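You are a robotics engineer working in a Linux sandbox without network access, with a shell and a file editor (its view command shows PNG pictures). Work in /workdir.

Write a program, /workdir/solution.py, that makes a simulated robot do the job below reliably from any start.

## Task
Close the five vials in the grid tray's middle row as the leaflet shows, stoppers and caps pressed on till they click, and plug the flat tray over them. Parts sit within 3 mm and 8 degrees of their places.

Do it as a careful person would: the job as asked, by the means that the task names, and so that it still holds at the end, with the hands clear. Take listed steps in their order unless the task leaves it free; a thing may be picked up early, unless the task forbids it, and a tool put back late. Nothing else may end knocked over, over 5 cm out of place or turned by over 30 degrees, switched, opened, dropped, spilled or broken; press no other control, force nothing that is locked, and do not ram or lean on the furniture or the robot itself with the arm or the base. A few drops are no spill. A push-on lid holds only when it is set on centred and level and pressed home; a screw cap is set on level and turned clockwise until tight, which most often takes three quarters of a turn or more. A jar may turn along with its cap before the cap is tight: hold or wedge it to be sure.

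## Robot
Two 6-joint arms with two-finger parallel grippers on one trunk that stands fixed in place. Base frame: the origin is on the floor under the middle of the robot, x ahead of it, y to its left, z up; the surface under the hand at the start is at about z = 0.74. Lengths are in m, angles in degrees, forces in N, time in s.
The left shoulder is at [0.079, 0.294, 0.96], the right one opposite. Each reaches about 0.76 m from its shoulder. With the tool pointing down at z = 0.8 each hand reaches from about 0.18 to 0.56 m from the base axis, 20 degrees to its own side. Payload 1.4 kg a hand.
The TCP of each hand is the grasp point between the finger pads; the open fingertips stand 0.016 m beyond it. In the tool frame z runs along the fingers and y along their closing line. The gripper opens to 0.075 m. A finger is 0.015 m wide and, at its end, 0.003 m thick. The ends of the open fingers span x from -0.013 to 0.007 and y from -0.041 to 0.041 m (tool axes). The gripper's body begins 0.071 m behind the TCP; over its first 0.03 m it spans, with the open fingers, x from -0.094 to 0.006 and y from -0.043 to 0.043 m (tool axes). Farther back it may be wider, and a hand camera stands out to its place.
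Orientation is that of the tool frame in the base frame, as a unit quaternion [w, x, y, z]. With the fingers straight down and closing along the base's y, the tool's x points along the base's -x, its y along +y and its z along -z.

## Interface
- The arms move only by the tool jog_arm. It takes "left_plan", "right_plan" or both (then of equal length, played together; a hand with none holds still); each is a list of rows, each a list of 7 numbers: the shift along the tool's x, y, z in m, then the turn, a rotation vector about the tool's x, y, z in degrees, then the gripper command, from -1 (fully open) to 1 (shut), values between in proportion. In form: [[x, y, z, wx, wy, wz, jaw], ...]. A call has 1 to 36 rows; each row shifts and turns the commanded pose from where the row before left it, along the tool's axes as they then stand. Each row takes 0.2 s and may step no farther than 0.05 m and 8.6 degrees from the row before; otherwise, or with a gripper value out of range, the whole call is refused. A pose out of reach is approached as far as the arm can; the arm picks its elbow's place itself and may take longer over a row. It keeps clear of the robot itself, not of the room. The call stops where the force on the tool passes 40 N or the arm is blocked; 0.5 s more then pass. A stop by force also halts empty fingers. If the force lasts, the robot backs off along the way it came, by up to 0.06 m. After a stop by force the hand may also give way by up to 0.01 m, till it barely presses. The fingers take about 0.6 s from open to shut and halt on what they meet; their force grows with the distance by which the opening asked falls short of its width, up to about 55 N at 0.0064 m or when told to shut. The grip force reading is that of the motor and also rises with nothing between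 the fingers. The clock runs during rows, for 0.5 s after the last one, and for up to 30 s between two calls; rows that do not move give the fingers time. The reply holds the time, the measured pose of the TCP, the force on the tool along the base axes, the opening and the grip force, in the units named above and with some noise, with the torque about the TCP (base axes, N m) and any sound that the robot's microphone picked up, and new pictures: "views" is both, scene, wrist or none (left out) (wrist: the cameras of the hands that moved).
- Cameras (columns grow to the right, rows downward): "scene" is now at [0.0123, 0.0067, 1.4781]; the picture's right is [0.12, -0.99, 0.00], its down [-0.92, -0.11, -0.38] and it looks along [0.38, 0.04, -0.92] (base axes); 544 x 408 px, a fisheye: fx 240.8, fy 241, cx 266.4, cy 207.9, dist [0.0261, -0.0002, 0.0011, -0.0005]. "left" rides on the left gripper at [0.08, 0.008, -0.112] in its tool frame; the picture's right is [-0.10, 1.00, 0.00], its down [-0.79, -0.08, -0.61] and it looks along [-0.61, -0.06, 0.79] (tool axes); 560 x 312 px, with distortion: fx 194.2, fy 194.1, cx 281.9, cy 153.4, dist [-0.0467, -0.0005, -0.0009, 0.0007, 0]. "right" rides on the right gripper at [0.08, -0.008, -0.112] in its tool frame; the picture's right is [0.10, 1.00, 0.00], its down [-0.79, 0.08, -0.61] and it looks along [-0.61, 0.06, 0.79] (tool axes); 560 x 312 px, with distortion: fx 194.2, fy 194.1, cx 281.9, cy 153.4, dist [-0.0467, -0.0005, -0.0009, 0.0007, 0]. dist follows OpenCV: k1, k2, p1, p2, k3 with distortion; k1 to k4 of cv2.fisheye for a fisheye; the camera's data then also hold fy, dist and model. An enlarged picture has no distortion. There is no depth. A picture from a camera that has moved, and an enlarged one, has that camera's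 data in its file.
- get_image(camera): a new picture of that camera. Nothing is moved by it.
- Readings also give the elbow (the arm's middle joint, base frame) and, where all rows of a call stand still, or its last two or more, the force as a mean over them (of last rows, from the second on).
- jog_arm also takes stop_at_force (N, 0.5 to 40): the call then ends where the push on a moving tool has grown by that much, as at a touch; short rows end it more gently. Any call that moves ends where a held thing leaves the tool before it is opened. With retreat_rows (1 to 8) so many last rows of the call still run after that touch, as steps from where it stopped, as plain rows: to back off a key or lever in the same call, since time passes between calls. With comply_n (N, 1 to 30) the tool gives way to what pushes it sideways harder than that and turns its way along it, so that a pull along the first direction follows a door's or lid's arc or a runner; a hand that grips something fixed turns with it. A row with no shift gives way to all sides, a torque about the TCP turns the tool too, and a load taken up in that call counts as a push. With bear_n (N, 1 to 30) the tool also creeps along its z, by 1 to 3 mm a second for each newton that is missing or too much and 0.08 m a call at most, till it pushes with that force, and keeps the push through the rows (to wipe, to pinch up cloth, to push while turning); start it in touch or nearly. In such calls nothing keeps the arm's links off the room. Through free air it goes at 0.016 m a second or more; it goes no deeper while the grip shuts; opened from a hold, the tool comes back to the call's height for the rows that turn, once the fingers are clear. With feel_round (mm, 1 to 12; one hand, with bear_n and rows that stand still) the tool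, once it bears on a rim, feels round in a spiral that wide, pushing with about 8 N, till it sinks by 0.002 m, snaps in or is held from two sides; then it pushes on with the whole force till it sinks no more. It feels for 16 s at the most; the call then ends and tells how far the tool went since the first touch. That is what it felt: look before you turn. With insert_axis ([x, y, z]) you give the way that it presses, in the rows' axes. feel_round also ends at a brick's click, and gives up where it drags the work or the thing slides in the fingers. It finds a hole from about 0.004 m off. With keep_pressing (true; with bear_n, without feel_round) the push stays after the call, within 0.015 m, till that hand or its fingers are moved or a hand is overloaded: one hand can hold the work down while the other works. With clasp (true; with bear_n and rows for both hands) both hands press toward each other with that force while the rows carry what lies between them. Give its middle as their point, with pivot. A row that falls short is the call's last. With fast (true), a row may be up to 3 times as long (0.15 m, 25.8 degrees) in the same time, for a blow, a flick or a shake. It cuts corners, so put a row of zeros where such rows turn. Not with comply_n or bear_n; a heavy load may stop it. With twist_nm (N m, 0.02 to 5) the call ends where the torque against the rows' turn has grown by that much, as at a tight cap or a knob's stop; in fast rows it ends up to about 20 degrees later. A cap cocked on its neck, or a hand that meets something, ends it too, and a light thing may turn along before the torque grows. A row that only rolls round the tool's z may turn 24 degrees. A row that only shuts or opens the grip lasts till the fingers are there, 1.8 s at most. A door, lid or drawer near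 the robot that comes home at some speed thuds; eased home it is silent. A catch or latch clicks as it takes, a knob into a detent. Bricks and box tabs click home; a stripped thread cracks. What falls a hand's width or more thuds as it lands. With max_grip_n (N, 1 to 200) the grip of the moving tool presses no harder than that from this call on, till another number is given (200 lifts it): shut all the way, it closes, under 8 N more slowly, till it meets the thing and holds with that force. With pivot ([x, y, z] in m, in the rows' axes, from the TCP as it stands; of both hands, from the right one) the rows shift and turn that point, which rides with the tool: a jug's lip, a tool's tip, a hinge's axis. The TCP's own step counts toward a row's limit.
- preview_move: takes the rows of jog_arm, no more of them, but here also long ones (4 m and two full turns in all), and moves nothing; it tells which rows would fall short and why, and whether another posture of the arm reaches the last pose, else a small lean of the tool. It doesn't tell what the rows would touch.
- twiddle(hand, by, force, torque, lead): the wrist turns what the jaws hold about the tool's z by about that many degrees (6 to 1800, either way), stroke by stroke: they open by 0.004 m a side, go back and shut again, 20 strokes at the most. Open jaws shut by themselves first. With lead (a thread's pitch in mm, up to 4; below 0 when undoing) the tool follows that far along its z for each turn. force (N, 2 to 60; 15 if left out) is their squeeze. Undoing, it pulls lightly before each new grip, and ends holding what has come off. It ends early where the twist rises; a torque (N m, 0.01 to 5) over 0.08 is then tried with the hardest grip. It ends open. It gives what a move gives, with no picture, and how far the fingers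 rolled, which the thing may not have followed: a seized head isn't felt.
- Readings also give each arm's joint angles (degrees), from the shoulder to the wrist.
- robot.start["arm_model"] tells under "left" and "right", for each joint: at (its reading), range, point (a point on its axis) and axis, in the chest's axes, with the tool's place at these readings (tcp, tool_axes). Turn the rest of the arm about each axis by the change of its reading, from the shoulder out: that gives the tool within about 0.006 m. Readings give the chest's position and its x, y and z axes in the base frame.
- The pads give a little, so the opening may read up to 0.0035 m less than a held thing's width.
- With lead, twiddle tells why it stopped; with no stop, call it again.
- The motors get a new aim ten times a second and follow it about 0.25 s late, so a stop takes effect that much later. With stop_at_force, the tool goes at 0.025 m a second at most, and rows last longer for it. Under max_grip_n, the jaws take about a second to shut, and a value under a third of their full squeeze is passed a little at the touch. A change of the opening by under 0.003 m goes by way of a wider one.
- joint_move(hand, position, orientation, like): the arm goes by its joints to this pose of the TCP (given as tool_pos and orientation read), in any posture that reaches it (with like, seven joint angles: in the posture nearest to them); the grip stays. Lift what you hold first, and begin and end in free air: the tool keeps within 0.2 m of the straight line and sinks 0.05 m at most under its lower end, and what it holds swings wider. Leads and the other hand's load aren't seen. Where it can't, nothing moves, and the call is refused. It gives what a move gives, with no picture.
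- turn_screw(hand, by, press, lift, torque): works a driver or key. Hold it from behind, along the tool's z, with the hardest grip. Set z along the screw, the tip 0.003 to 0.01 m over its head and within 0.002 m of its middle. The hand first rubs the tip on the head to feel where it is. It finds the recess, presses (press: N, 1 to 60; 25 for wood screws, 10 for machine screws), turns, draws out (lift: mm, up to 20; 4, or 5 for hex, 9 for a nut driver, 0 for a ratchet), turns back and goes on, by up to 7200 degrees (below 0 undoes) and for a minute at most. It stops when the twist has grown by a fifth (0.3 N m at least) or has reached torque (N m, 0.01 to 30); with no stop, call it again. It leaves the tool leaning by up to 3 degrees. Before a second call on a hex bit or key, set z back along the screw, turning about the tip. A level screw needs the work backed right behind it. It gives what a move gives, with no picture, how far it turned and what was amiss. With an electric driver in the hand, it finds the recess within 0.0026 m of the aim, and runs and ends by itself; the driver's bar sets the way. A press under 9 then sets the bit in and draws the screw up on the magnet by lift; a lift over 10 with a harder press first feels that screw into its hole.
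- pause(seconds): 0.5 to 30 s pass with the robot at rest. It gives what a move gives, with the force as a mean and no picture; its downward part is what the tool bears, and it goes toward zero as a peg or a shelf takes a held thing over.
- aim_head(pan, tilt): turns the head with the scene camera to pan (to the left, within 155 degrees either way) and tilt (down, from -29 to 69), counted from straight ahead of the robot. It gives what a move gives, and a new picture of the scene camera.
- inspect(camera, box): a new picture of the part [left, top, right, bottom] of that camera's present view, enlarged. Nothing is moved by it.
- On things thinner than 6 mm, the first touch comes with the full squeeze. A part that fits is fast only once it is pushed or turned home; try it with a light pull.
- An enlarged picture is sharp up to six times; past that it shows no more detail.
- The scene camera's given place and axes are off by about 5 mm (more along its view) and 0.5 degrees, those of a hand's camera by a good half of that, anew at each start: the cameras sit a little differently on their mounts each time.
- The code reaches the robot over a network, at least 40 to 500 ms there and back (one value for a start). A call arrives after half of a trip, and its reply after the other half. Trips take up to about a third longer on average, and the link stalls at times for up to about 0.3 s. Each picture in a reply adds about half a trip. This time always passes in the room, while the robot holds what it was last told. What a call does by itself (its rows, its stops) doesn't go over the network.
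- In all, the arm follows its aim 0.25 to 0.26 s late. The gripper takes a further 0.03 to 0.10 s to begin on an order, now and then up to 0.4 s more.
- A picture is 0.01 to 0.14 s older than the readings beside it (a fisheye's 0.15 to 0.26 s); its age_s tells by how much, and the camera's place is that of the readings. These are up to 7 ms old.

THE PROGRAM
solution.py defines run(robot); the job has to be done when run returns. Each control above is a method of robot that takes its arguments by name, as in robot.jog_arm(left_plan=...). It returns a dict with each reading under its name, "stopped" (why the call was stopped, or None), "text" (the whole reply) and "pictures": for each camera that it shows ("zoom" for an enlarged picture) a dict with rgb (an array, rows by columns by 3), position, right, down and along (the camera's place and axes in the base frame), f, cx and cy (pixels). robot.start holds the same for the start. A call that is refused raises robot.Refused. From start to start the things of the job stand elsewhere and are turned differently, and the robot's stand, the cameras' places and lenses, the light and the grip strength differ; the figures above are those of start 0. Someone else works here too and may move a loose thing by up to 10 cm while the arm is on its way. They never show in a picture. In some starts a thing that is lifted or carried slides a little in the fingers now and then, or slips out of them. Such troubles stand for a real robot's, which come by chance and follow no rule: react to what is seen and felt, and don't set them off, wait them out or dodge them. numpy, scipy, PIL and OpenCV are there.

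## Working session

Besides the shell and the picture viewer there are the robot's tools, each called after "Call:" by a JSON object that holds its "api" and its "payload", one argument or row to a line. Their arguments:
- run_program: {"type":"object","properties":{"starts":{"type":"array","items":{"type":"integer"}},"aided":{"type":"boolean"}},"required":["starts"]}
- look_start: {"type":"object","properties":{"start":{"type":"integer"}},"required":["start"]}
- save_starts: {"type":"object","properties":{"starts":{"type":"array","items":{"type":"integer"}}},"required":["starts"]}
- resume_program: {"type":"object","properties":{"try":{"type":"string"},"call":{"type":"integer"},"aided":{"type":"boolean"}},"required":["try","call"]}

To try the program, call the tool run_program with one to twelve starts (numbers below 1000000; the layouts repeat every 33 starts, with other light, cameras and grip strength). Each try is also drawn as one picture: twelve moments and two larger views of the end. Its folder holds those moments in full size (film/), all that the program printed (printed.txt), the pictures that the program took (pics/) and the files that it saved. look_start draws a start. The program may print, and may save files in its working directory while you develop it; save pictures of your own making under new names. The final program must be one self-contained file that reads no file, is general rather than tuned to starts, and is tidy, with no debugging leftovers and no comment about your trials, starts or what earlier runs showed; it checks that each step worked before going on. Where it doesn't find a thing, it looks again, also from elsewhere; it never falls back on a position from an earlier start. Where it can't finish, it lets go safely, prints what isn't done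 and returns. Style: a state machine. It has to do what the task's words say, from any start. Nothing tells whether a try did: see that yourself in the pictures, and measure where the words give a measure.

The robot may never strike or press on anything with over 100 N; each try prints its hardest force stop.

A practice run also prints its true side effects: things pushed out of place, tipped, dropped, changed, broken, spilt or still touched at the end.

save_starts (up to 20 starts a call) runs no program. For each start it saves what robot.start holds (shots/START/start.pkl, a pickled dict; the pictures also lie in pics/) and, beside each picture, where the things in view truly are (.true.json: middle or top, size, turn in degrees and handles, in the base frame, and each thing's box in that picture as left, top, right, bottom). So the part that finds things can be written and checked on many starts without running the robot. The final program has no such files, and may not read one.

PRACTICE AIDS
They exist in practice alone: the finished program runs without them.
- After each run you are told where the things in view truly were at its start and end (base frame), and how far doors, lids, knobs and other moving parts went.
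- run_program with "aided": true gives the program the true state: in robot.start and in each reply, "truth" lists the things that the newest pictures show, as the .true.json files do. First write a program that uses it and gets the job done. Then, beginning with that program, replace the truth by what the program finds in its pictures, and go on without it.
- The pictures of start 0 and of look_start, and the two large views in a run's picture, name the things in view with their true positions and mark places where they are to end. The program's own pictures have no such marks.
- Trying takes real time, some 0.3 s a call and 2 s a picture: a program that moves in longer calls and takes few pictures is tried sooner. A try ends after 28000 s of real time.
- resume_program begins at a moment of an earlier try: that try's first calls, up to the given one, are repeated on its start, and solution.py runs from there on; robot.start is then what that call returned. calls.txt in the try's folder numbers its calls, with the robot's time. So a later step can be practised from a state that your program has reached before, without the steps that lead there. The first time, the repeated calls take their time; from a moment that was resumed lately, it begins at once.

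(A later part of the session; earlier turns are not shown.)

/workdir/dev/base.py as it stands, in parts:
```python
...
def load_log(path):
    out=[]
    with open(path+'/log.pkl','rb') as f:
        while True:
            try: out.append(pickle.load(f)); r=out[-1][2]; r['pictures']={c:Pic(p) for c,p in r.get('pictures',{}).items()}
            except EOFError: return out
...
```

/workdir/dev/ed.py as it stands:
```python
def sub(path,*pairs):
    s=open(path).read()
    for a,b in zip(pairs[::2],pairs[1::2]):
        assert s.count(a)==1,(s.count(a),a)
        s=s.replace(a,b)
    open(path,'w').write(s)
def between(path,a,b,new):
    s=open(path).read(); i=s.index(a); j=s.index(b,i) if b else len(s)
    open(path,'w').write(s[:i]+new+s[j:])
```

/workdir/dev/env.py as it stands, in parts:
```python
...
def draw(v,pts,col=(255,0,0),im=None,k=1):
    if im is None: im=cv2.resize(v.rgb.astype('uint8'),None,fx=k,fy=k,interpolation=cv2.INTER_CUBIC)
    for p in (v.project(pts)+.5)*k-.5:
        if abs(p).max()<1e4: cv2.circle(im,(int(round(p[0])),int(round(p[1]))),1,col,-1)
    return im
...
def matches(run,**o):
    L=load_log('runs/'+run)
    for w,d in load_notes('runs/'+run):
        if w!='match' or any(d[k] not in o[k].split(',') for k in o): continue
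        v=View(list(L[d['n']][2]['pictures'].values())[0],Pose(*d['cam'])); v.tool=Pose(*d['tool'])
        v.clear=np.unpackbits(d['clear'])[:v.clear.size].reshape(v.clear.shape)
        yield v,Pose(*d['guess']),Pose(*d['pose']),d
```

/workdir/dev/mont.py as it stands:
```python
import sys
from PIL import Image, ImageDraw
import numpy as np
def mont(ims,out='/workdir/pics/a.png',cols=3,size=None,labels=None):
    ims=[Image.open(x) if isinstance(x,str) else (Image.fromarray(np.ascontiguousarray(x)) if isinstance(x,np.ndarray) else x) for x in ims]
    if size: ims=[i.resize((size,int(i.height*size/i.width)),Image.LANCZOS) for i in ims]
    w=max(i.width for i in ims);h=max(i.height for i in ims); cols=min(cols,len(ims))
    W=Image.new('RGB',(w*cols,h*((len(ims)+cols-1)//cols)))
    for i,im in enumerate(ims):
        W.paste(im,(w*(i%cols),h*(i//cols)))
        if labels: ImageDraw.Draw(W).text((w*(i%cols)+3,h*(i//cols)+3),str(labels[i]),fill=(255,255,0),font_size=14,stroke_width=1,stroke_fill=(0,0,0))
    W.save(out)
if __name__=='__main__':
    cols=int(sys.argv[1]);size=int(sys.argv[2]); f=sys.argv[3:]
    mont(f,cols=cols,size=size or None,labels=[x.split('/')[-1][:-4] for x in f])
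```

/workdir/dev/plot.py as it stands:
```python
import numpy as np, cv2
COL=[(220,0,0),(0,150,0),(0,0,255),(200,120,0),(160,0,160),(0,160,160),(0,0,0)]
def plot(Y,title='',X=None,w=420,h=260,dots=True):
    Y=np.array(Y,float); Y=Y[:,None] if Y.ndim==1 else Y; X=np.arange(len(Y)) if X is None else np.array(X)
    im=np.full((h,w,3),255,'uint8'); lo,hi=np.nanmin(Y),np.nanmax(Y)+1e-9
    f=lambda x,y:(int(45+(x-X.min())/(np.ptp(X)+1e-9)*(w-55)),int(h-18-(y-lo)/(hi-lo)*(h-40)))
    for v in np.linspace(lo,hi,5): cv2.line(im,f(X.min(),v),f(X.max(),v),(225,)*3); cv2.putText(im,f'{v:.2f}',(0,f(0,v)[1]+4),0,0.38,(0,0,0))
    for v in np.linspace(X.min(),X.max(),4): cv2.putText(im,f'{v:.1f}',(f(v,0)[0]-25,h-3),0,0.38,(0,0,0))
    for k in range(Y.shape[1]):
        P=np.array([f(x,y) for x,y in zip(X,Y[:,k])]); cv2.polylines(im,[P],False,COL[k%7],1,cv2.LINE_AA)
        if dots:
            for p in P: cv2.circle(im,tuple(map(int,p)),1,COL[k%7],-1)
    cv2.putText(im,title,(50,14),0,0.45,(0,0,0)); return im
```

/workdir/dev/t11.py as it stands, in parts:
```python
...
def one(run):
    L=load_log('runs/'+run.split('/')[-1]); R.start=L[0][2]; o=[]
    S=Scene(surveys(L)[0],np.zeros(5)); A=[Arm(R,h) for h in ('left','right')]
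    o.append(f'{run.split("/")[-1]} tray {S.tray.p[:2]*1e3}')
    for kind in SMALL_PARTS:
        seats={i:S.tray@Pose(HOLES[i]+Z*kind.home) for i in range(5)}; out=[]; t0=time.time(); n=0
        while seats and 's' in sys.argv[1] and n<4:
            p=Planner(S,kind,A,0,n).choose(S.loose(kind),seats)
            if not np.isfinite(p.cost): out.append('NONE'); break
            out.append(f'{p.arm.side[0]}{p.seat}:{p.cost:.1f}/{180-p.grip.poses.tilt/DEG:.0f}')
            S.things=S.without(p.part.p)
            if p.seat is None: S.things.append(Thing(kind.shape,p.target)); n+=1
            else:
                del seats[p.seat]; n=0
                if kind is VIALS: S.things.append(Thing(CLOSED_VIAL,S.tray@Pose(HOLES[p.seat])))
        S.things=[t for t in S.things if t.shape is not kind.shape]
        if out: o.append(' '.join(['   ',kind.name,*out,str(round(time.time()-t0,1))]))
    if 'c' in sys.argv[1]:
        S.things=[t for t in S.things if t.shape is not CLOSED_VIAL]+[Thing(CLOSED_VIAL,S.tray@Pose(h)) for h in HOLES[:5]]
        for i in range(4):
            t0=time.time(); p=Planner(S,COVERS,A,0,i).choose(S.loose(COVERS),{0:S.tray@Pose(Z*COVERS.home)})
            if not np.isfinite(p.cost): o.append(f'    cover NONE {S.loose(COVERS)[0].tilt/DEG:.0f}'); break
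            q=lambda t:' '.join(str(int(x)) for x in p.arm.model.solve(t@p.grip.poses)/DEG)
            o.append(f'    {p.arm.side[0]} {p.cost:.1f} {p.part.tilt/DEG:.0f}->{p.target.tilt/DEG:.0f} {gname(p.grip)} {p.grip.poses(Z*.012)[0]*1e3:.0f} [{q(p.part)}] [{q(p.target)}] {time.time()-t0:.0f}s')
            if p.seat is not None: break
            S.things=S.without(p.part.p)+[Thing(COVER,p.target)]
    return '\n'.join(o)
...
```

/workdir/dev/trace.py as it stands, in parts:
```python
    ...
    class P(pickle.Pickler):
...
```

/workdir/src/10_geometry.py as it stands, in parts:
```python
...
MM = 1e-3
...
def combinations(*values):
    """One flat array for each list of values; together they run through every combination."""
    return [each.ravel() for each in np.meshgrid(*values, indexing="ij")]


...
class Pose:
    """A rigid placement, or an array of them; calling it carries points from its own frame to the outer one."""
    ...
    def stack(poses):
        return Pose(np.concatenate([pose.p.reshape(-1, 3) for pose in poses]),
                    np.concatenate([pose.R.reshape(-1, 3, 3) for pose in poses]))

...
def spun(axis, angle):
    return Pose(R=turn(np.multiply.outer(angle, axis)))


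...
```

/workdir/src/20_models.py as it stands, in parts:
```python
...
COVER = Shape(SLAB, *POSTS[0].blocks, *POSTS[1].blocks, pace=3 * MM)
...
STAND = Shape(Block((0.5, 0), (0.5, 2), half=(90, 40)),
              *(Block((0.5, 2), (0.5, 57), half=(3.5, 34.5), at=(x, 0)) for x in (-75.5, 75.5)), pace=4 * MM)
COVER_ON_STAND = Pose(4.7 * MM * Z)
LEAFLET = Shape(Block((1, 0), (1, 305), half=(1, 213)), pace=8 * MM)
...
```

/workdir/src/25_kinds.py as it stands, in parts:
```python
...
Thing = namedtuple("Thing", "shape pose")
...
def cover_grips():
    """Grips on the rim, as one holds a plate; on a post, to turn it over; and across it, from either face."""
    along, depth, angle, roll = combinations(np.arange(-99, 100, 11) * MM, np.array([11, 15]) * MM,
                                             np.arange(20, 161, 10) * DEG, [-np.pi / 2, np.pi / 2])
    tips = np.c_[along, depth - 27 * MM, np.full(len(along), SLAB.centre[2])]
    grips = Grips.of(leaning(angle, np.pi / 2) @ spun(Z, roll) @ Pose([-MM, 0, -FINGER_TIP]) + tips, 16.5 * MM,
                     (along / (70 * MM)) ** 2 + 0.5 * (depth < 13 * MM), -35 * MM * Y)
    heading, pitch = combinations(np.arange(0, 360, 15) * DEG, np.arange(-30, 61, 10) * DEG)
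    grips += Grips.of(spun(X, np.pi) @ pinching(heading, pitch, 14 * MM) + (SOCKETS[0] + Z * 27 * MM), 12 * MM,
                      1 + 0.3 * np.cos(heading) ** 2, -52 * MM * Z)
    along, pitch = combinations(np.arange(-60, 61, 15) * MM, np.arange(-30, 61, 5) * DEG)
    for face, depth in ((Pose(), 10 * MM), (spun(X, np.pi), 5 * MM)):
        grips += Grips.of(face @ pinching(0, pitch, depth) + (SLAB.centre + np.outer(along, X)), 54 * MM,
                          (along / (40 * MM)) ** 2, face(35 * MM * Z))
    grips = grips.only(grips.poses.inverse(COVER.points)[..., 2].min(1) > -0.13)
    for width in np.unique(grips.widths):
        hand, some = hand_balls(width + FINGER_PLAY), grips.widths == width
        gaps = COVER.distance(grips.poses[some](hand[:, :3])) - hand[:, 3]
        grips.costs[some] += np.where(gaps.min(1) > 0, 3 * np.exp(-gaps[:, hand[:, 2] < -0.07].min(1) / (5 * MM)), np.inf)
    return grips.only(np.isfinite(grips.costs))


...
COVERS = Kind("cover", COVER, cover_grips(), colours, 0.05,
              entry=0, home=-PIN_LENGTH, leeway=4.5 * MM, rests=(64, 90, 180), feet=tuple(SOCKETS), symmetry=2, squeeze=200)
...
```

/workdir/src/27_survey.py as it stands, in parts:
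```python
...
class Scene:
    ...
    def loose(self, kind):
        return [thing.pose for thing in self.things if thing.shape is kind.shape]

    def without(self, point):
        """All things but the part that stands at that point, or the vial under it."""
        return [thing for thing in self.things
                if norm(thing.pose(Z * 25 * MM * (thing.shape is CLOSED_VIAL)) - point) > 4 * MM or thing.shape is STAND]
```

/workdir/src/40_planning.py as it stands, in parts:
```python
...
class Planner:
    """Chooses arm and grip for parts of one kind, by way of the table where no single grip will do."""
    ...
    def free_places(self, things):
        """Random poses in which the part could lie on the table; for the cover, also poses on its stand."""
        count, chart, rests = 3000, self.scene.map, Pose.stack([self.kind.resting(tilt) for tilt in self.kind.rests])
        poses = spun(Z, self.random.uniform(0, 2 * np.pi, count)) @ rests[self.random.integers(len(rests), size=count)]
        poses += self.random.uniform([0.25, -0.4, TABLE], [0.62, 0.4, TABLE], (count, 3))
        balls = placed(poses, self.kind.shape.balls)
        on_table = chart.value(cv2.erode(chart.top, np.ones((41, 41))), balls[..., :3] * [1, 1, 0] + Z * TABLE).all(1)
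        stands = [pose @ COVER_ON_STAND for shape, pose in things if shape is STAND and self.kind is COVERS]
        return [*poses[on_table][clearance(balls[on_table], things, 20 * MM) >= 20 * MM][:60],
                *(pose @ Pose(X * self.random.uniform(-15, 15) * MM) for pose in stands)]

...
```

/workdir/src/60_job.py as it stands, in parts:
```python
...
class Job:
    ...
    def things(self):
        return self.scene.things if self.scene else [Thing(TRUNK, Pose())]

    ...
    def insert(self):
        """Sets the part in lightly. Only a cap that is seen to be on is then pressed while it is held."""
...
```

Call:
{"api": "run_program", "payload": {
  "starts": [0,1,3,6,9,16],
  "aided": true
}}

```text
start 0: the program ran to its end; ended at 354 s after 170 calls; force stops 0; side effects: none; picture: runs/022_start0/film.png
truly, at the start (base frame, m): long white grid tray middle [0.512, -0.025, 0.754], turned -92.0 degrees; powder vial middle [0.706, 0.33, 0.764], turned 165.0 degrees; powder vial middle [0.412, 0.044, 0.764], turned -95.0 degrees; powder vial middle [0.386, 0.253, 0.764], turned -173.0 degrees; powder vial middle [0.324, 0.004, 0.764], turned -20.0 degrees; powder vial middle [0.268, 0.114, 0.764], turned -79.0 degrees; flat white cover tray middle [0.611, -0.365, 0.774], turned 180.0 degrees; long grey stopper middle [0.409, -0.005, 0.746], turned -143.0 degrees; blue vial cap middle [0.427, -0.218, 0.747], turned 166.0 degrees; long grey stopper middle [0.692, 0.267, 0.746], turned 32.0 degrees; blue vial cap middle [0.444, 0.161, 0.747], turned -4.0 degrees; long grey stopper middle [0.428, 0.284, 0.746], turned 117.0 degrees; blue vial cap middle [0.376, -0.26, 0.747], turned 17.0 degrees; long grey stopper middle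 [0.553, 0.189, 0.746], turned -125.0 degrees; blue vial cap middle [0.381, -0.072, 0.747], turned -97.0 degrees; long grey stopper middle [0.332, 0.126, 0.746], turned -82.0 degrees
truly, at the end (base frame, m): long white grid tray middle [0.512, -0.025, 0.754], turned -92.0 degrees; powder vial middle [0.706, 0.33, 0.764], turned 165.0 degrees; powder vial middle [0.412, 0.044, 0.764], turned -95.0 degrees; powder vial middle [0.386, 0.253, 0.764], turned -173.0 degrees; powder vial middle [0.324, 0.004, 0.764], turned -20.0 degrees; powder vial middle [0.268, 0.114, 0.764], turned -79.0 degrees; flat white cover tray middle [0.512, -0.025, 0.791], turned 88.0 degrees; long grey stopper middle [0.409, -0.005, 0.746], turned -143.0 degrees; blue vial cap middle [0.427, -0.218, 0.747], turned 166.0 degrees; blue vial cap middle [0.444, 0.161, 0.747], turned -4.0 degrees; blue vial cap middle [0.376, -0.26, 0.747], turned 17.0 degrees; blue vial cap middle [0.381, -0.072, 0.747], turned -97.0 degrees; blue vial cap middle [0.418, -0.36, 0.747], turned -88.0 degrees; agar dish middle [0.375, -0.545, 0.746], turned 90.0 degrees; agar dish middle [0.375, -0.475, 0.746], turned 90.0 degrees; agar dish middle [0.45, -0.58, 0.746], turned 90.0 degrees
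                                                                                                                                                                                                                                                                                                                                                                                                                                                                                                                                                                                                                                                                                                                                                                                                                                                                                                                                                                                                                                                                                                                                                                                                                                                                                                                                                                                                                                                                                                                                                                                                                                                                                                                                                                                                                                                                                                                                                                                                                                                                                                                                                                                                                                                                                                                                                                                                                                                                                                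                                   
END; [3 3 3 3 3]; True; {'pick': 3, 'set_down': 2, 'insert': 1}

start 1: the program ran to its end; ended at 252 s after 179 calls; force stops 0; side effects: none; picture: runs/022_start1/film.png
truly, at the start (base frame, m): long white grid tray middle [0.569, -0.024, 0.754], turned -90.0 degrees; powder vial middle [0.621, 0.235, 0.764], turned -11.0 degrees; powder vial middle [0.395, 0.147, 0.764], turned -109.0 degrees; powder vial middle [0.654, 0.302, 0.764], turned 175.0 degrees; powder vial middle [0.421, -0.058, 0.764], turned 81.0 degrees; powder vial middle [0.438, 0.307, 0.764], turned 167.0 degrees; flat white cover tray middle [0.637, -0.34, 0.767], turned -166.0 degrees; long grey stopper middle [0.458, 0.005, 0.746], turned 61.0 degrees; blue vial cap middle [0.45, -0.128, 0.747], turned 97.0 degrees; long grey stopper middle [0.47, 0.182, 0.746], turned -37.0 degrees; blue vial cap middle [0.707, -0.219, 0.747], turned 100.0 degrees; long grey stopper middle [0.369, 0.013, 0.746], turned 157.0 degrees; blue vial cap middle [0.443, 0.056, 0.747], turned -70.0 degrees; long grey stopper middle [0.475, -0.065, 0.746], turned -121.0 degrees; blue vial cap middle [0.439, -0.176, 0.747], turned -164.0 degrees; long grey stopper middle [0.577, 0.166, 0.746], turned -154.0 degrees
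truly, at the end (base frame, m): long white grid tray middle [0.569, -0.024, 0.754], turned -90.0 degrees; powder vial middle [0.621, 0.235, 0.764], turned -11.0 degrees; powder vial middle [0.395, 0.147, 0.764], turned -109.0 degrees; powder vial middle [0.654, 0.302, 0.764], turned 175.0 degrees; powder vial middle [0.421, -0.058, 0.764], turned 81.0 degrees; powder vial middle [0.438, 0.307, 0.764], turned 167.0 degrees; flat white cover tray middle [0.569, -0.024, 0.791], turned -90.0 degrees; long grey stopper middle [0.458, 0.005, 0.746], turned 61.0 degrees; blue vial cap middle [0.45, -0.128, 0.747], turned 97.0 degrees; long grey stopper middle [0.47, 0.182, 0.746], turned -37.0 degrees; blue vial cap middle [0.707, -0.219, 0.747], turned 100.0 degrees; long grey stopper middle [0.369, 0.013, 0.746], turned 157.0 degrees; blue vial cap middle [0.443, 0.056, 0.747], turned -70.0 degrees; long grey stopper middle [0.475, -0.065, 0.746], turned -121.0 degrees; blue vial cap middle [0.439, -0.176, 0.747], turned -164.0 degrees; long grey stopper middle [0.577, 0.166, 0.746], turned -154.0 degrees
                                                                                                                                                                                                                                                                                                                                                                                                                                                                                                                                                                                                                                                                                                                                                                                                                                                                                                                                                                                                                                                                                                                                                                                                                                                                                                                               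                                                                                                                                                                                                                                                                                                                                                                                                                                                                                                                                                                                                                                                                                                                                                                                                                                                                                                                                                                                                                                                                                                                                                                                        
END; [3 3 3 3 3]; True; {'pick': 2, 'set_down': 1, 'insert': 3, 'press': 1}

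start 3: the program ran to its end; ended at 411 s after 274 calls; force stops 0; side effects: none; picture: runs/022_start3/film.png
truly, at the start (base frame, m): long white grid tray middle [0.596, 0.073, 0.754], turned -89.0 degrees; powder vial middle [0.459, 0.278, 0.764], turned 170.0 degrees; powder vial middle [0.382, 0.282, 0.764], turned 166.0 degrees; powder vial middle [0.357, 0.362, 0.764], turned -101.0 degrees; powder vial middle [0.395, 0.219, 0.764], turned -22.0 degrees; powder vial middle [0.416, 0.164, 0.764], turned -98.0 degrees; flat white cover tray middle [0.655, -0.204, 0.779], turned -130.0 degrees; long grey stopper middle [0.511, 0.354, 0.746], turned -132.0 degrees; blue vial cap middle [0.372, -0.166, 0.747], turned 119.0 degrees; long grey stopper middle [0.655, 0.264, 0.746], turned 69.0 degrees; blue vial cap middle [0.419, -0.079, 0.747], turned -61.0 degrees; long grey stopper middle [0.458, 0.03, 0.746], turned -51.0 degrees; blue vial cap middle [0.387, 0.099, 0.747], turned -133.0 degrees; long grey stopper middle [0.502, 0.205, 0.746], turned -3.0 degrees; blue vial cap middle [0.36, -0.035, 0.747], turned -59.0 degrees; long grey stopper middle [0.541, 0.277, 0.746], turned 154.0 degrees
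truly, at the end (base frame, m): long white grid tray middle [0.596, 0.072, 0.754], turned -88.0 degrees; powder vial middle [0.459, 0.278, 0.764], turned 170.0 degrees; powder vial middle [0.382, 0.282, 0.764], turned 166.0 degrees; powder vial middle [0.357, 0.362, 0.764], turned -101.0 degrees; powder vial middle [0.395, 0.219, 0.764], turned -22.0 degrees; powder vial middle [0.416, 0.164, 0.764], turned -98.0 degrees; flat white cover tray middle [0.596, 0.072, 0.791], turned 92.0 degrees; long grey stopper middle [0.511, 0.354, 0.746], turned -132.0 degrees; blue vial cap middle [0.372, -0.166, 0.747], turned 119.0 degrees; long grey stopper middle [0.655, 0.264, 0.746], turned 69.0 degrees; blue vial cap middle [0.419, -0.079, 0.747], turned -61.0 degrees; long grey stopper middle [0.458, 0.03, 0.746], turned -51.0 degrees; blue vial cap middle [0.387, 0.099, 0.747], turned -133.0 degrees; long grey stopper middle [0.502, 0.205, 0.746], turned -3.0 degrees; blue vial cap middle [0.36, -0.035, 0.747], turned -59.0 degrees; long grey stopper middle [0.541, 0.277, 0.746], turned 154.0 degrees
                                                                                                                                                                                                                                                                                                                                                                                                                                                                                                                                                                                                                                                                                                                                                                                                                                                                                                                                                                                                                                                                                                                                                                                                                                                                                                                                    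                                                                                                                                                                                                                                                                                                                                                                                                                                                                                                                                                                                                                                                                                                                                                                                                                                                                                                                                                                                                                                                                                                                                                                                               
END; [3 3 3 3 3]; True; {'pick': 3, 'set_down': 2, 'insert': 6}

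start 6: the program ran to its end; ended at 167 s after 80 calls; force stops 0; side effects: none; picture: runs/022_start6/film.png
truly, at the start (base frame, m): long white grid tray middle [0.591, 0.09, 0.754], turned -87.0 degrees; powder vial middle [0.612, 0.31, 0.764], turned 156.0 degrees; powder vial middle [0.551, 0.329, 0.764], turned 94.0 degrees; powder vial middle [0.369, 0.322, 0.764], turned 137.0 degrees; powder vial middle [0.556, 0.274, 0.764], turned 27.0 degrees; powder vial middle [0.466, 0.169, 0.764], turned -49.0 degrees; flat white cover tray middle [0.58, -0.142, 0.779], turned -172.0 degrees; long grey stopper middle [0.504, 0.419, 0.746], turned 134.0 degrees; blue vial cap middle [0.455, 0.101, 0.747], turned 129.0 degrees; long grey stopper middle [0.406, 0.223, 0.746], turned 143.0 degrees; blue vial cap middle [0.324, 0.153, 0.747], turned -120.0 degrees; long grey stopper middle [0.429, 0.298, 0.746], turned 117.0 degrees; blue vial cap middle [0.471, 0.002, 0.747], turned 81.0 degrees; long grey stopper middle [0.403, 0.149, 0.746], turned 156.0 degrees; blue vial cap middle [0.358, -0.115, 0.747], turned 43.0 degrees; long grey stopper middle [0.396, -0.049, 0.746], turned 50.0 degrees
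truly, at the end (base frame, m): long white grid tray middle [0.591, 0.09, 0.754], turned -87.0 degrees; powder vial middle [0.612, 0.31, 0.764], turned 156.0 degrees; powder vial middle [0.551, 0.329, 0.764], turned 94.0 degrees; powder vial middle [0.369, 0.322, 0.764], turned 137.0 degrees; powder vial middle [0.556, 0.274, 0.764], turned 27.0 degrees; powder vial middle [0.466, 0.169, 0.764], turned -49.0 degrees; flat white cover tray middle [0.591, 0.09, 0.791], turned 94.0 degrees; blue vial cap middle [0.455, 0.101, 0.747], turned 129.0 degrees; blue vial cap middle [0.324, 0.153, 0.747], turned -120.0 degrees; blue vial cap middle [0.471, 0.002, 0.747], turned 81.0 degrees; blue vial cap middle [0.358, -0.115, 0.747], turned 43.0 degrees; blue vial cap middle [0.533, -0.282, 0.747], turned -149.0 degrees; agar dish middle [0.425, -0.445, 0.746], turned 90.0 degrees; agar dish middle [0.425, -0.375, 0.746], turned 90.0 degrees; agar dish middle [0.5, -0.48, 0.746], turned 90.0 degrees; agar dish middle [0.5, -0.41, 0.746], turned 90.0 degrees
                                                                                                                                                                                                                                                                                                                                                                                                                                                                                                                                                                                                                                                                                                                                                                                                                                                                                                                                                                                                                                                                                                                                                                                                                                                                                                                                                                                   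                                                                                                                                                                                                                                                                                                                                                                                                                                                                                                                                                                                                                                                                                                                                                                                                                                                                                                                                                                                                                                                                                                                                                               
END; [3 3 3 3 3]; True; {'pick': 1, 'insert': 1}

start 9: the program ran to its end; ended at 151 s after 124 calls; force stops 0; side effects: close cover on the floor; picture: runs/022_start9/film.png
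truly, at the start (base frame, m): long white grid tray middle [0.514, -0.08, 0.754], turned 101.0 degrees; powder vial middle [0.449, 0.241, 0.764], turned 29.0 degrees; powder vial middle [0.595, 0.191, 0.764], turned 101.0 degrees; powder vial middle [0.356, 0.048, 0.764], turned -42.0 degrees; powder vial middle [0.473, 0.158, 0.764], turned 20.0 degrees; powder vial middle [0.348, -0.006, 0.764], turned -130.0 degrees; flat white cover tray middle [0.48, -0.452, 0.781], turned 10.0 degrees; blue vial cap middle [0.319, 0.223, 0.747], turned 2.0 degrees; long grey stopper middle [0.352, 0.143, 0.746], turned 36.0 degrees; blue vial cap middle [0.377, -0.147, 0.747], turned 94.0 degrees; blue vial cap middle [0.304, -0.236, 0.747], turned 60.0 degrees; long grey stopper middle [0.356, -0.075, 0.746], turned 29.0 degrees; blue vial cap middle [0.285, -0.065, 0.747], turned 2.0 degrees; long grey stopper middle [0.287, 0.022, 0.746], turned 58.0 degrees; blue vial cap middle [0.272, -0.116, 0.747], turned -129.0 degrees; agar dish middle [0.375, -0.525, 0.746], turned 90.0 degrees
truly, at the end (base frame, m): long white grid tray middle [0.514, -0.08, 0.754], turned 101.0 degrees; powder vial middle [0.449, 0.241, 0.764], turned 29.0 degrees; powder vial middle [0.595, 0.191, 0.764], turned 101.0 degrees; powder vial middle [0.356, 0.048, 0.764], turned -42.0 degrees; powder vial middle [0.473, 0.158, 0.764], turned 20.0 degrees; powder vial middle [0.348, -0.006, 0.764], turned -130.0 degrees; flat white cover tray middle [0.026, -0.386, 0.034], turned -40.0 degrees; blue vial cap middle [0.319, 0.223, 0.747], turned 2.0 degrees; long grey stopper middle [0.352, 0.143, 0.746], turned 36.0 degrees; blue vial cap middle [0.377, -0.147, 0.747], turned 94.0 degrees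; long grey stopper middle [0.606, 0.112, 0.746], turned -139.0 degrees; blue vial cap middle [0.304, -0.236, 0.747], turned 60.0 degrees; long grey stopper middle [0.356, -0.075, 0.746], turned 29.0 degrees; blue vial cap middle [0.285, -0.065, 0.747], turned 2.0 degrees; long grey stopper middle [0.287, 0.022, 0.746], turned 58.0 degrees; blue vial cap middle [0.272, -0.116, 0.747], turned -129.0 degrees
                                                                                                                                                                                                                                                                                                                                                                                                                                                                                                                                                                                                                                                                                                                                                                                                                                                                                                                                                                                                                                                                                                                                                                                                                                                                                                                                                                                                                                                                                                                                                                                                                                                                                                                                                                                                                                                                                                                                                                                                                                                                      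                                                                                                                                                  
END; [3 3 3 3 3]; False; {'pick': 1, 'set_down': 1}; #56 set_down: the cover is not where it should be; #60 survey: the cover is not in the grip; #68 choose: no cover is to be seen; #76 choose: no cover is to be seen; #84 choose: no cover is to be seen; #92 choose: no cover is to be seen; #100 choose: no cover is to be seen; #108 choose: no cover is to be seen

start 16: the program ran to its end; ended at 200 s after 122 calls; force stops 0; side effects: none; picture: runs/022_start16/film.png
truly, at the start (base frame, m): long white grid tray middle [0.638, 0.008, 0.754], turned -84.0 degrees; powder vial middle [0.527, 0.244, 0.764], turned 41.0 degrees; powder vial middle [0.475, 0.182, 0.764], turned 165.0 degrees; powder vial middle [0.638, 0.183, 0.764], turned 146.0 degrees; powder vial middle [0.489, -0.03, 0.764], turned -87.0 degrees; powder vial middle [0.404, 0.225, 0.764], turned 26.0 degrees; flat white cover tray middle [0.685, -0.206, 0.767], turned 170.0 degrees; long grey stopper middle [0.465, 0.279, 0.746], turned -119.0 degrees; blue vial cap middle [0.527, 0.017, 0.747], turned 87.0 degrees; blue vial cap middle [0.417, -0.27, 0.747], turned 109.0 degrees; blue vial cap middle [0.394, -0.083, 0.747], turned -169.0 degrees; long grey stopper middle [0.435, -0.041, 0.746], turned 93.0 degrees; blue vial cap middle [0.473, 0.12, 0.747], turned -156.0 degrees; long grey stopper middle [0.429, -0.135, 0.746], turned -88.0 degrees; blue vial cap middle [0.387, 0.117, 0.747], turned 160.0 degrees
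truly, at the end (base frame, m): long white grid tray middle [0.639, 0.008, 0.754], turned -85.0 degrees; powder vial middle [0.527, 0.244, 0.764], turned 41.0 degrees; powder vial middle [0.475, 0.182, 0.764], turned 165.0 degrees; powder vial middle [0.638, 0.183, 0.764], turned 146.0 degrees; powder vial middle [0.489, -0.03, 0.764], turned -87.0 degrees; powder vial middle [0.404, 0.225, 0.764], turned 26.0 degrees; flat white cover tray middle [0.639, 0.008, 0.791], turned 95.0 degrees; blue vial cap middle [0.527, 0.017, 0.747], turned 87.0 degrees; blue vial cap middle [0.417, -0.27, 0.747], turned 109.0 degrees; blue vial cap middle [0.394, -0.083, 0.747], turned -169.0 degrees; long grey stopper middle [0.435, -0.041, 0.746], turned 93.0 degrees; blue vial cap middle [0.473, 0.12, 0.747], turned -156.0 degrees; long grey stopper middle [0.429, -0.135, 0.746], turned -88.0 degrees; blue vial cap middle [0.387, 0.117, 0.747], turned 160.0 degrees; agar dish middle [0.475, -0.545, 0.746], turned 90.0 degrees; agar dish middle [0.475, -0.475, 0.746], turned 90.0 degrees
                                                                                                                                                                                                                                                                                                                                                                                                                                                                                                                                                                                                                                                                                                                                                                                                                                                                                                                                                                                                                                                                                                                                                                                                                                                                                                                                                          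                                                                                                                                                                                                                                                                                                                                                                                                                                                                                                                                                                                                                                                                                                                                                                                                                                                                                                                                                                                                                                                                                                                                                                         
END; [3 3 3 3 3]; True; {'pick': 2, 'set_down': 1, 'insert': 1}
```

```bash
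cd /workdir; grep -v "learn\|^ *$" runs/022_start9/printed.txt | cut -c1-260 | sed -n 8,22p; python3 - <<'E'
import sys; sys.path.insert(0,'dev')
from env import *
L=load_log('runs/022_start9')
for i in range(34,62):
    n,k,r=L[i]; t=next((t for t in r.get('truth') or [] if 'cover tray' in t['name']),None)
    s='right' if 'right_plan' in k else 'left'
    print(i,n,len(k.get(s+'_plan',[])),*( [r[s+'_tool_pos'],r[s+'_gripper_width'],r[s+'_gripper_force'],r[s+'_ft_force']] if n=='jog_arm' else []),r.get('heard',''),t and (t['centre'],t.get('tilt'),t['yaw']) or '')
E
```

```text
    #35 tray [-8.5  2.1 13.6] [-0.3  0.  -0.2] tilt 0.3 0.96 182
   seen [5, 5, 5, 1] tray [509.8 -91.  768. ] 100.8
   errors [ 0.  -0.4 -0.1  1.1 -0.8 -2.7  0.  -0.3 -0.1 -0.2 -0.2] [ 1.8 -6.3 -0.9] mount [ 2.8 -1.1 -2.7]
#35 t=72 CHOOSE cover [3 3 3 3 3]
   plan right seat None cost 16.3 part [ 470.4 -461.1  816.8] tilt 164 slant 120 [-120.    -3.5   26.4] [-25.  75. -57.  70.  49. -98.] [-21.  59.  -7.  70. -26.  17.]
#35 t=72 PICK cover [3 3 3 3 3]
    #37 cover [ 0.  -0.7  1.3] [-0.7  1.6 -1.3] tilt 164.0 0.84 85 [ -7.9 -19.2   3.9] 164 -0.1
#53 t=105 SET_DOWN cover [3 3 3 3 3]
    #56 cover [0.9 0.8 1.9] [-2.2 -6.4  2.3] tilt 95.7 0.48 58 [-15.7  -4.8  39.4] 180 0.1
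set_down: the cover is not where it should be
#56 t=114 RECOVER cover [3 3 3 3 3]
#58 t=118 SURVEY cover [3 3 3 3 3]
    #60 !! thud, thud None
survey: the cover is not in the grip
#60 t=123 RECOVER cover [3 3 3 3 3]
34 inspect 0  ([0.48, -0.452, 0.781], 164, 10.0)
35 inspect 0  ([0.48, -0.452, 0.781], 164, 10.0)
36 jog_arm 29 [0.5881, -0.428, 0.8518] 0.026 0.0 [-11.0, 6.8, -0.1]  ([0.48, -0.452, 0.781], 164, 10.0)
37 get_image 0  ([0.48, -0.452, 0.781], 164, 10.0)
38 jog_arm 3 [0.589, -0.4306, 0.8398] 0.026 0.0 [5.8, -3.1, 0.2]  ([0.48, -0.452, 0.781], 164, 10.0)
39 jog_arm 2 [0.5897, -0.432, 0.8399] 0.026 0.0 [6.3, -3.2, 0.4]  ([0.48, -0.452, 0.781], 164, 10.0)
40 jog_arm 2 [0.5899, -0.4342, 0.8405] 0.026 0.0 [-8.5, 4.9, -0.7]  ([0.48, -0.452, 0.781], 164, 10.0)
41 jog_arm 2 [0.591, -0.4357, 0.8398] 0.026 0.2 [-8.4, 4.7, 1.5]  ([0.48, -0.452, 0.781], 164, 10.0)
42 jog_arm 7 [0.5906, -0.4424, 0.8053] 0.026 0.0 [-9.5, 6.5, 1.4]  ([0.48, -0.452, 0.781], 164, 10.0)
43 jog_arm 2 [0.5915, -0.445, 0.7995] 0.026 0.1 [-9.3, 6.4, 0.6]  ([0.48, -0.452, 0.781], 164, 10.0)
44 jog_arm 2 [0.5932, -0.4458, 0.7997] 0.026 0.1 [-9.5, 5.9, 1.1]  ([0.48, -0.452, 0.781], 164, 10.0)
45 jog_arm 2 [0.5911, -0.4453, 0.7975] 0.026 0.2 [3.9, -0.6, 1.2]  ([0.48, -0.452, 0.781], 164, 10.0)
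46 jog_arm 2 [0.5914, -0.4447, 0.7963] 0.026 0.1 [4.9, -3.1, -0.3]  ([0.48, -0.452, 0.781], 164, 10.0)
47 jog_arm 2 [0.5914, -0.4463, 0.7962] 0.026 0.1 [6.8, -3.5, -1.1]  ([0.48, -0.452, 0.781], 164, 10.0)
48 jog_arm 2 [0.5906, -0.4448, 0.7952] 0.026 0.1 [8.7, -5.5, -1.9]  ([0.48, -0.452, 0.781], 164, 10.0)
49 jog_arm 2 [0.5966, -0.4477, 0.8038] 0.026 0.1 [-8.8, 5.1, 1.1]  ([0.48, -0.452, 0.781], 164, 10.0)
50 jog_arm 2 [0.5935, -0.4462, 0.7986] 0.026 0.0 [-7.5, 5.5, 1.0]  ([0.48, -0.452, 0.781], 164, 10.0)
51 jog_arm 2 [0.593, -0.4463, 0.7983] 0.026 0.0 [2.2, -2.1, 0.5]  ([0.48, -0.452, 0.781], 164, 10.0)
52 jog_arm 3 [0.5931, -0.4457, 0.7982] 0.0134 54.9 [8.1, -4.1, 2.4]  ([0.48, -0.452, 0.781], 164, 10.0)
53 jog_arm 4 [0.5956, -0.4473, 0.8168] 0.0134 54.8 [-8.5, 4.8, -0.8]  ([0.484, -0.455, 0.79], 167, 10.0)
54 jog_arm 36 [0.3043, -0.453, 0.8106] 0.008 54.7 [0.5, 1.4, 6.2]  ([0.351, -0.342, 0.774], 180, -107.0)
55 jog_arm 2 [0.3042, -0.4531, 0.8104] 0.008 54.5 [-2.9, 1.9, 6.1]  ([0.351, -0.342, 0.774], 180, -107.0)
56 get_image 0  ([0.351, -0.342, 0.774], 180, -107.0)
57 jog_arm 1 [0.3018, -0.452, 0.8108] 0.008 55.4 [5.5, -2.0, 2.3]  ([0.35, -0.341, 0.774], 180, -108.0)
58 jog_arm 7 [0.3063, -0.4528, 0.8333] 0.0075 55.0 [0.7, 0.1, -4.5]  ([0.353, -0.345, 0.786], 175, -107.0)
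59 jog_arm 17 [0.161, -0.5489, 0.998] 0.006 55.3 [3.3, -4.2, -0.5]  ([0.196, -0.492, 0.889], 131, -105.0)
60 jog_arm 3 [0.1637, -0.5479, 0.9985] 0.0258 0.2 [1.8, -2.8, 1.5] thud, thud ([0.006, -0.41, 0.047], 117, -46.0)
61 aim_head 0  ([0.026, -0.386, 0.034], 180, -40.0)
```

View /workdir/runs/022_start9/film.png

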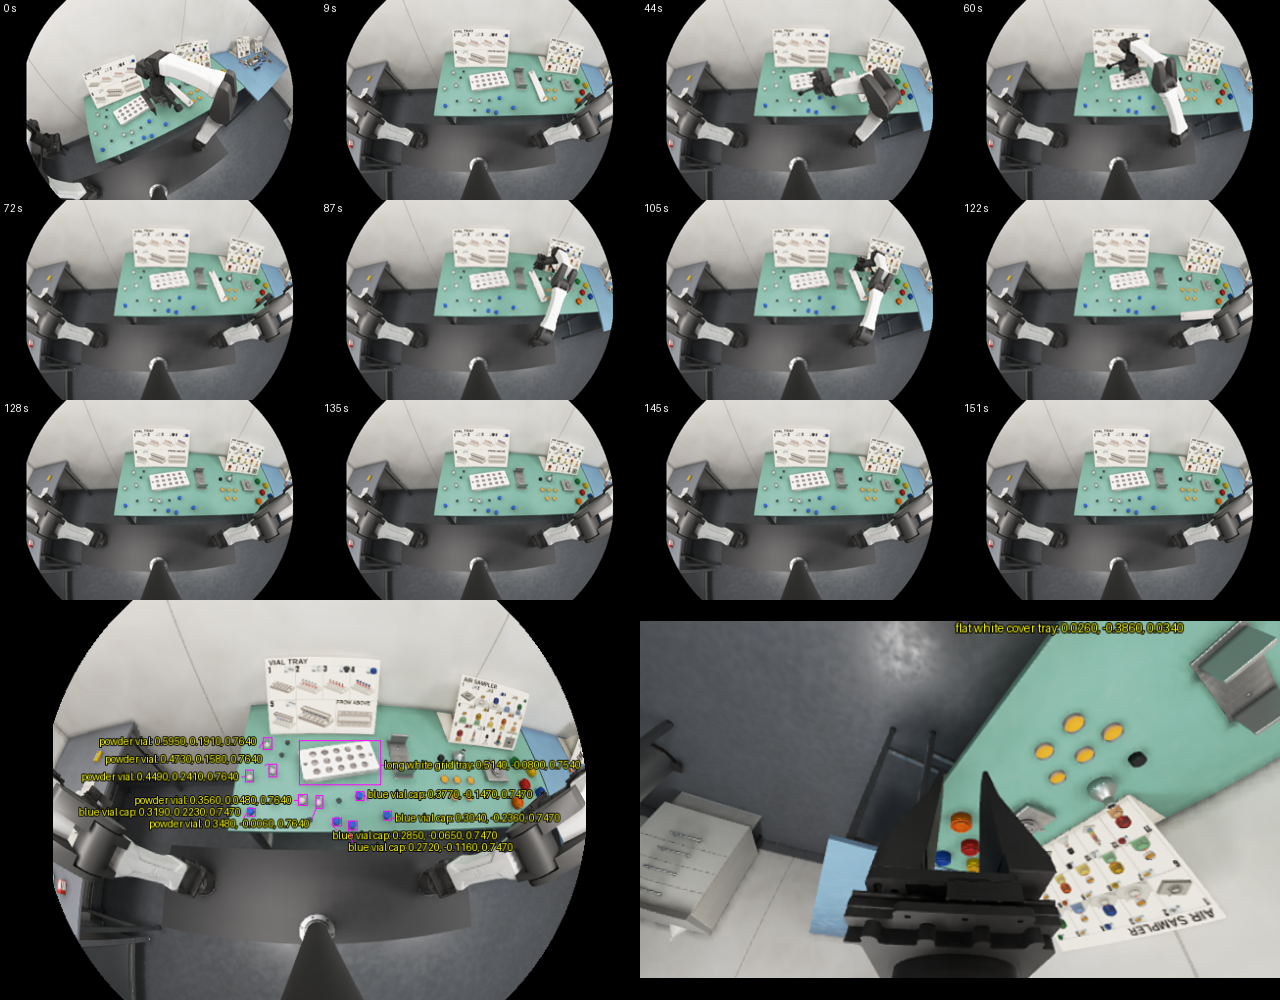

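```bash
cd /workdir && grep -v "learn\|^ *$\|SURVEY\|CHOOSE\|seen\| tray " runs/022_start0/printed.txt | cut -c1-330 | sed -n 4,32p; python3 - <<'E'
import sys; sys.path.insert(0,'dev')
from env import *
ims=[];lab=[]
for run in ('022_start9','022_start0'):
  for v,g,p,d in matches(run,fn='sight_cover',who='pick,set_down'):
    ims.append(draw(v,d['pts'])); lab.append(f"{run[9:]} {d['n']} {d['who']} {d['share']:.2f}")
mont(ims[:6],cols=3,size=560,labels=lab)
E
```

```text
   plan right seat None cost 17.3 part [ 609.5 -369.7  811.6] tilt 179 slant 120 [-122.    -4.    26.4] [  8.  55.  -9.  57. -58. 103.] [-18.  56.  -6.  71.  -5. -13.]
#35 t=80 PICK cover [3 3 3 3 3]
    #37 cover [-0.1  3.4 -4.7] [-0.3  1.5  0.5] tilt 179.6 0.87 147 [-1.9 -1.2 -1.7] 180 0.3
#44 t=107 SET_DOWN cover [3 3 3 3 3]
    #47 cover [ 2.5 -0.6 -3.7] [ 0.6  3.5 -0.5] tilt 85.9 0.51 112 [ 1.1 -3.  20.5] 89 -0.7
    lower (1.7 -1.6 10.7|2) (1.4 -2.1 6.6|2) (1.9 -2.9 4.8|1) (0.6 -1.0 2.3|1) (0.8 -0.2 1.2|2) (-1.5 1.6 0.6|4) (-1.8 1.5 0.1|6) turn 0.9 w 13.2
   plan left seat None cost 11.7 part [ 357.3 -292.   770. ] tilt 91 slant 90 [101.4 -20.9  60.7] [-54.  47.  12. -24. -37.  25.] [-60.  79. -13. -68.  30. -90.]
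#68 t=140 CALIBRATE cover [3 3 3 3 3]
   errors [ 0.  -1.   0.1 -2.3  0.9  1.9 -0.  -0.   0.  -0.1 -0.3] [-7.4 -8.2  0. ] mount [2.1 0.4 1.5]
   plan left seat None cost 11.5 part [ 357.3 -292.   770. ] tilt 91 slant 90 [101.4 -20.9  60.7] [-52.  48.  13. -21. -39.  25.] [-59.  80. -12. -66.  28. -92.]
#93 t=212 PICK cover [3 3 3 3 3]
    #96 cover [ 1.7 -0.6  0.9] [0.4 0.2 0.4] tilt 90.3 0.78 218 [ 1.8 -3.4  3.7] 90 -0.0
#104 t=243 SET_DOWN cover [3 3 3 3 3]
    #106 cover [4.1 3.1 0.9] [-1.3 -0.3  1.9] tilt 3.7 0.8 98 [ 2.4 -3.1  5.7] 5 2.1
    lower (0.8 0.6 10.4|4) (-0.2 0.3 9.6|4) (0.3 -0.4 8.6|5) (-0.2 -0.7 8.3|5) (0.3 -0.6 7.7|4) (0.5 -1.2 6.6|5) (0.7 -1.0 6.2|5) (0.7 -0.9 5.7|5) (-0.3 -0.7 5.2|5) (-0.7 -0.3 4.6|4) (-1.4 -0.2 4.0|6) (-1.1 -0.1 3.7|6) (0.1 0.4 3.5|6) (0.1 -1.1 3.6|8) turn 4.5 w 15.7
   plan right seat 2 cost 0.2 part [ 536.4 -282.5  743. ] tilt 0 slant 35 [-5.7  0.  67.5] [ 4. 34. 14.  7. -3.  1.] [ 25.  54. -27.  46.  31. -62.]
#133 t=284 PICK cover [3 3 3 3 3]
    #135 cover [-1.6  4.1  0.7] [1.7 0.2 0.5] tilt 1.4 0.97 155 [ 2.  -2.3 -0.9] 0 0.1
#143 t=310 CARRY cover [3 3 3 3 3]
    #145 cover [ 1.8 -5.2 -0.3] [-0.1 -0.8  0. ] tilt 2.0 0.67 105 [ 0.  -4.   0.3] 3 0.3
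#145 t=316 ALIGN cover [3 3 3 3 3]
    #147 cover [ 1.9 -6.4  1.6] [-0.3 -1.1 -0.3] tilt 0.8 0.88 129 [-1.6 -3.9  1.4] 2 0.2
    #154 cover [ 1.6 -4.5  0.2] [-0.4 -1.3 -0. ] tilt 0.4 0.93 141 [ 0.  -4.5 -0. ] 1 -0.3
#154 t=328 INSERT cover [3 3 3 3 3]
    lower (0.7 3.1 12.5|-1) (0.6 0.9 9.9|-2) (-0.0 0.9 8.4|-0) (-0.6 0.7 6.0|-2) (-0.3 1.1 5.0|1) (-0.3 1.0 2.9|-1) (-0.5 0.5 0.6|-3) (-0.3 0.3 0.3|-0) (-0.1 0.1 -1.0|1) (0.1 0.4 -1.4|5) turn 0.9 w 53.9
    #165 cover [ 1.5 -4.   1.5] [-0.3 -1.4 -0.1] tilt 0.4 0.92 141 [-0.9 -3.8  0.1] 0 0.5
#167 t=343 CHECK cover [3 3 3 3 3]
    #170 cover [-0.7  0.1  0.1] [-0.1  0.6 -0. ] tilt 0.6 0.94 227 [-0.1 -3.8  1.3] 0 0.4
#170 t=354 FINISH cover [3 3 3 3 3]
```

View /workdir/pics/a.png

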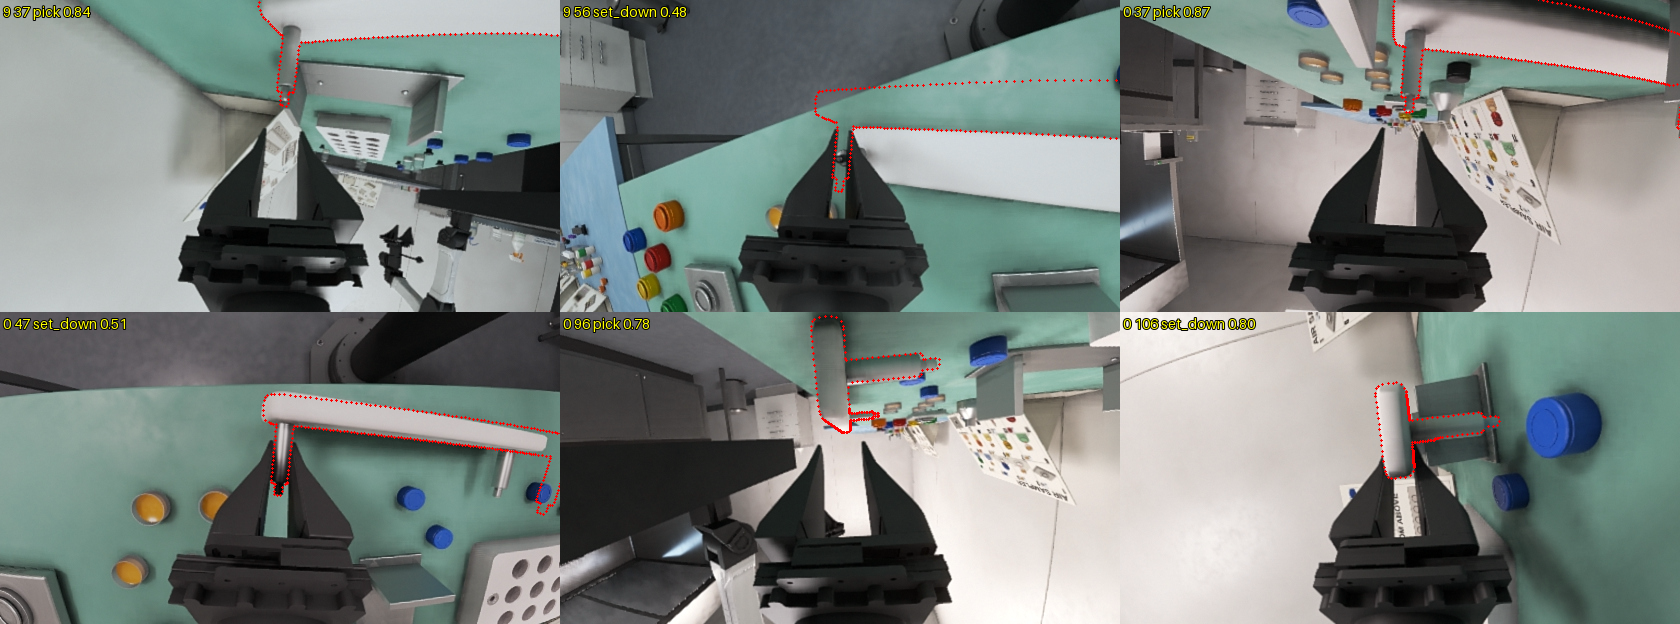

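```bash
cd /workdir && export OMP_NUM_THREADS=1 OPENBLAS_NUM_THREADS=1 && python3 - <<'E'
import sys; sys.path.insert(0,'dev')
from ed import *
between('src/25_kinds.py','    heading, pitch = combinations(np.arange(0, 360, 15)','    along, pitch = combinations','')
sub('src/25_kinds.py',"Grips on the rim, as one holds a plate; on a post, to turn it over; and across it, from either face.","Grips on the rim, as one holds a plate, and across the cover, from either face.")
sub('src/20_models.py',"COVER_ON_STAND = Pose(4.7 * MM * Z)","COVER_ON_STAND = Pose.stack([Pose(4.7 * MM * Z), spun(X, np.pi) + 126 * MM * Z])")
sub('src/40_planning.py',"stands = [pose @ COVER_ON_STAND for shape, pose in things if shape is STAND and self.kind is COVERS]","stands = [pose @ rest for shape, pose in things if shape is STAND and self.kind is COVERS for rest in COVER_ON_STAND]")
sub('dev/t11.py',"        for i in range(4):","""        if 'u' in sys.argv[1]:
            S.things=S.without(S.loose(COVERS)[0].p); P=Planner(S,COVERS,A,0,0); S.things.append(Thing(COVER,min((p for p in P.free_places(S.things) if p.tilt>3 and p.p[2]<.83),key=lambda p:p.p[1])))
        for i in range(4):""")
E
python3 dev/t11.py c runs/005_start{0,8,9} 2>&1 | cut -c1-170;  python3 dev/t11.py cu runs/005_start{2,3,5,10,16} 2>&1 | cut -c1-170
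```

```text
005_start0 tray [512.5 -28.9]
    r 12.5 179->180 width -15 [-8 52 -9 14 4 -6] [2 31 13 13 -1 2] 10s
    l 9.5 180->90 rim -91 [-62 80 -16 -65 12 89] [6 39 25 35 -38 -71] 3s
    l 11.7 90->0 rim 101 [-55 64 -37 76 13 39] [-57 76 -7 -71 -12 89] 6s
    r 0.2 0->0 width 1 [2 31 18 4 -1 2] [24 51 -24 44 31 -59] 0s
005_start8 tray [610.1  76.5]
    cover NONE 180
005_start9 tray [510.5 -90.6]
    r 10.9 165->180 width -0 [-18 40 10 15 -4 -32] [-5 46 -15 42 1 -4] 6s
    l 8.7 180->90 rim -102 [-66 91 -44 -49 16 90] [8 40 24 37 -38 -69] 3s
    l 2.8 90->0 rim 66 [-40 31 16 29 -16 55] [-60 82 -27 -57 51 90] 0s
005_start2 tray [613.2  18. ]
    r 11.3 180->180 width -15 [-3 33 23 35 25 -97] [2 57 -34 40 -1 2] 7s
    l 8.3 180->64 rim -101 [-48 88 -35 -54 8 -90] [-28 43 15 -15 -36 63] 4s
    r 2.0 64->0 rim -23 [35 40 5 21 -16 -52] [47 79 -18 -62 -47 -90] 0s
005_start3 tray [610.3  69. ]
    r 11.0 180->180 width -15 [-4 24 38 22 -25 82] [13 52 -24 36 -5 12] 7s
    l 7.5 180->0 rim -103 [-57 77 -7 -71 27 90] [5 72 0 -73 -63 -89] 4s
005_start5 tray [479.7  58.7]
    r 16.7 180->180 width -15 [-4 61 -30 42 1 -5] [9 36 2 35 -2 9] 15s
    l 14.1 180->90 rim -47 [-58 75 -1 -75 8 90] [-17 31 41 7 -39 -103] 10s
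    cover NONE 90
005_start10 tray [634.  -71.5]
    r 13.8 180->180 width -15 [4 48 -3 48 -29 98] [-3 54 -27 31 1 -3] 9s
    r 10.4 180->64 rim 13 [-22 78 -11 -68 63 90] [35 46 10 -15 31 -58] 6s
    l 3.9 64->0 rim 64 [-30 36 24 -15 -19 56] [-43 82 -25 -58 6 89] 0s
005_start16 tray [646.7   5.5]
    r 11.6 180->180 width -15 [-6 34 22 37 29 -100] [2 55 -29 32 -1 1] 6s
    l 8.3 180->64 rim -101 [-47 90 -41 -50 7 -90] [-28 43 15 -14 -36 63] 3s
    r 7.1 64->0 rim -98 [33 37 16 -3 8 -55] [40 77 -13 -65 -4 -90] 3s
```

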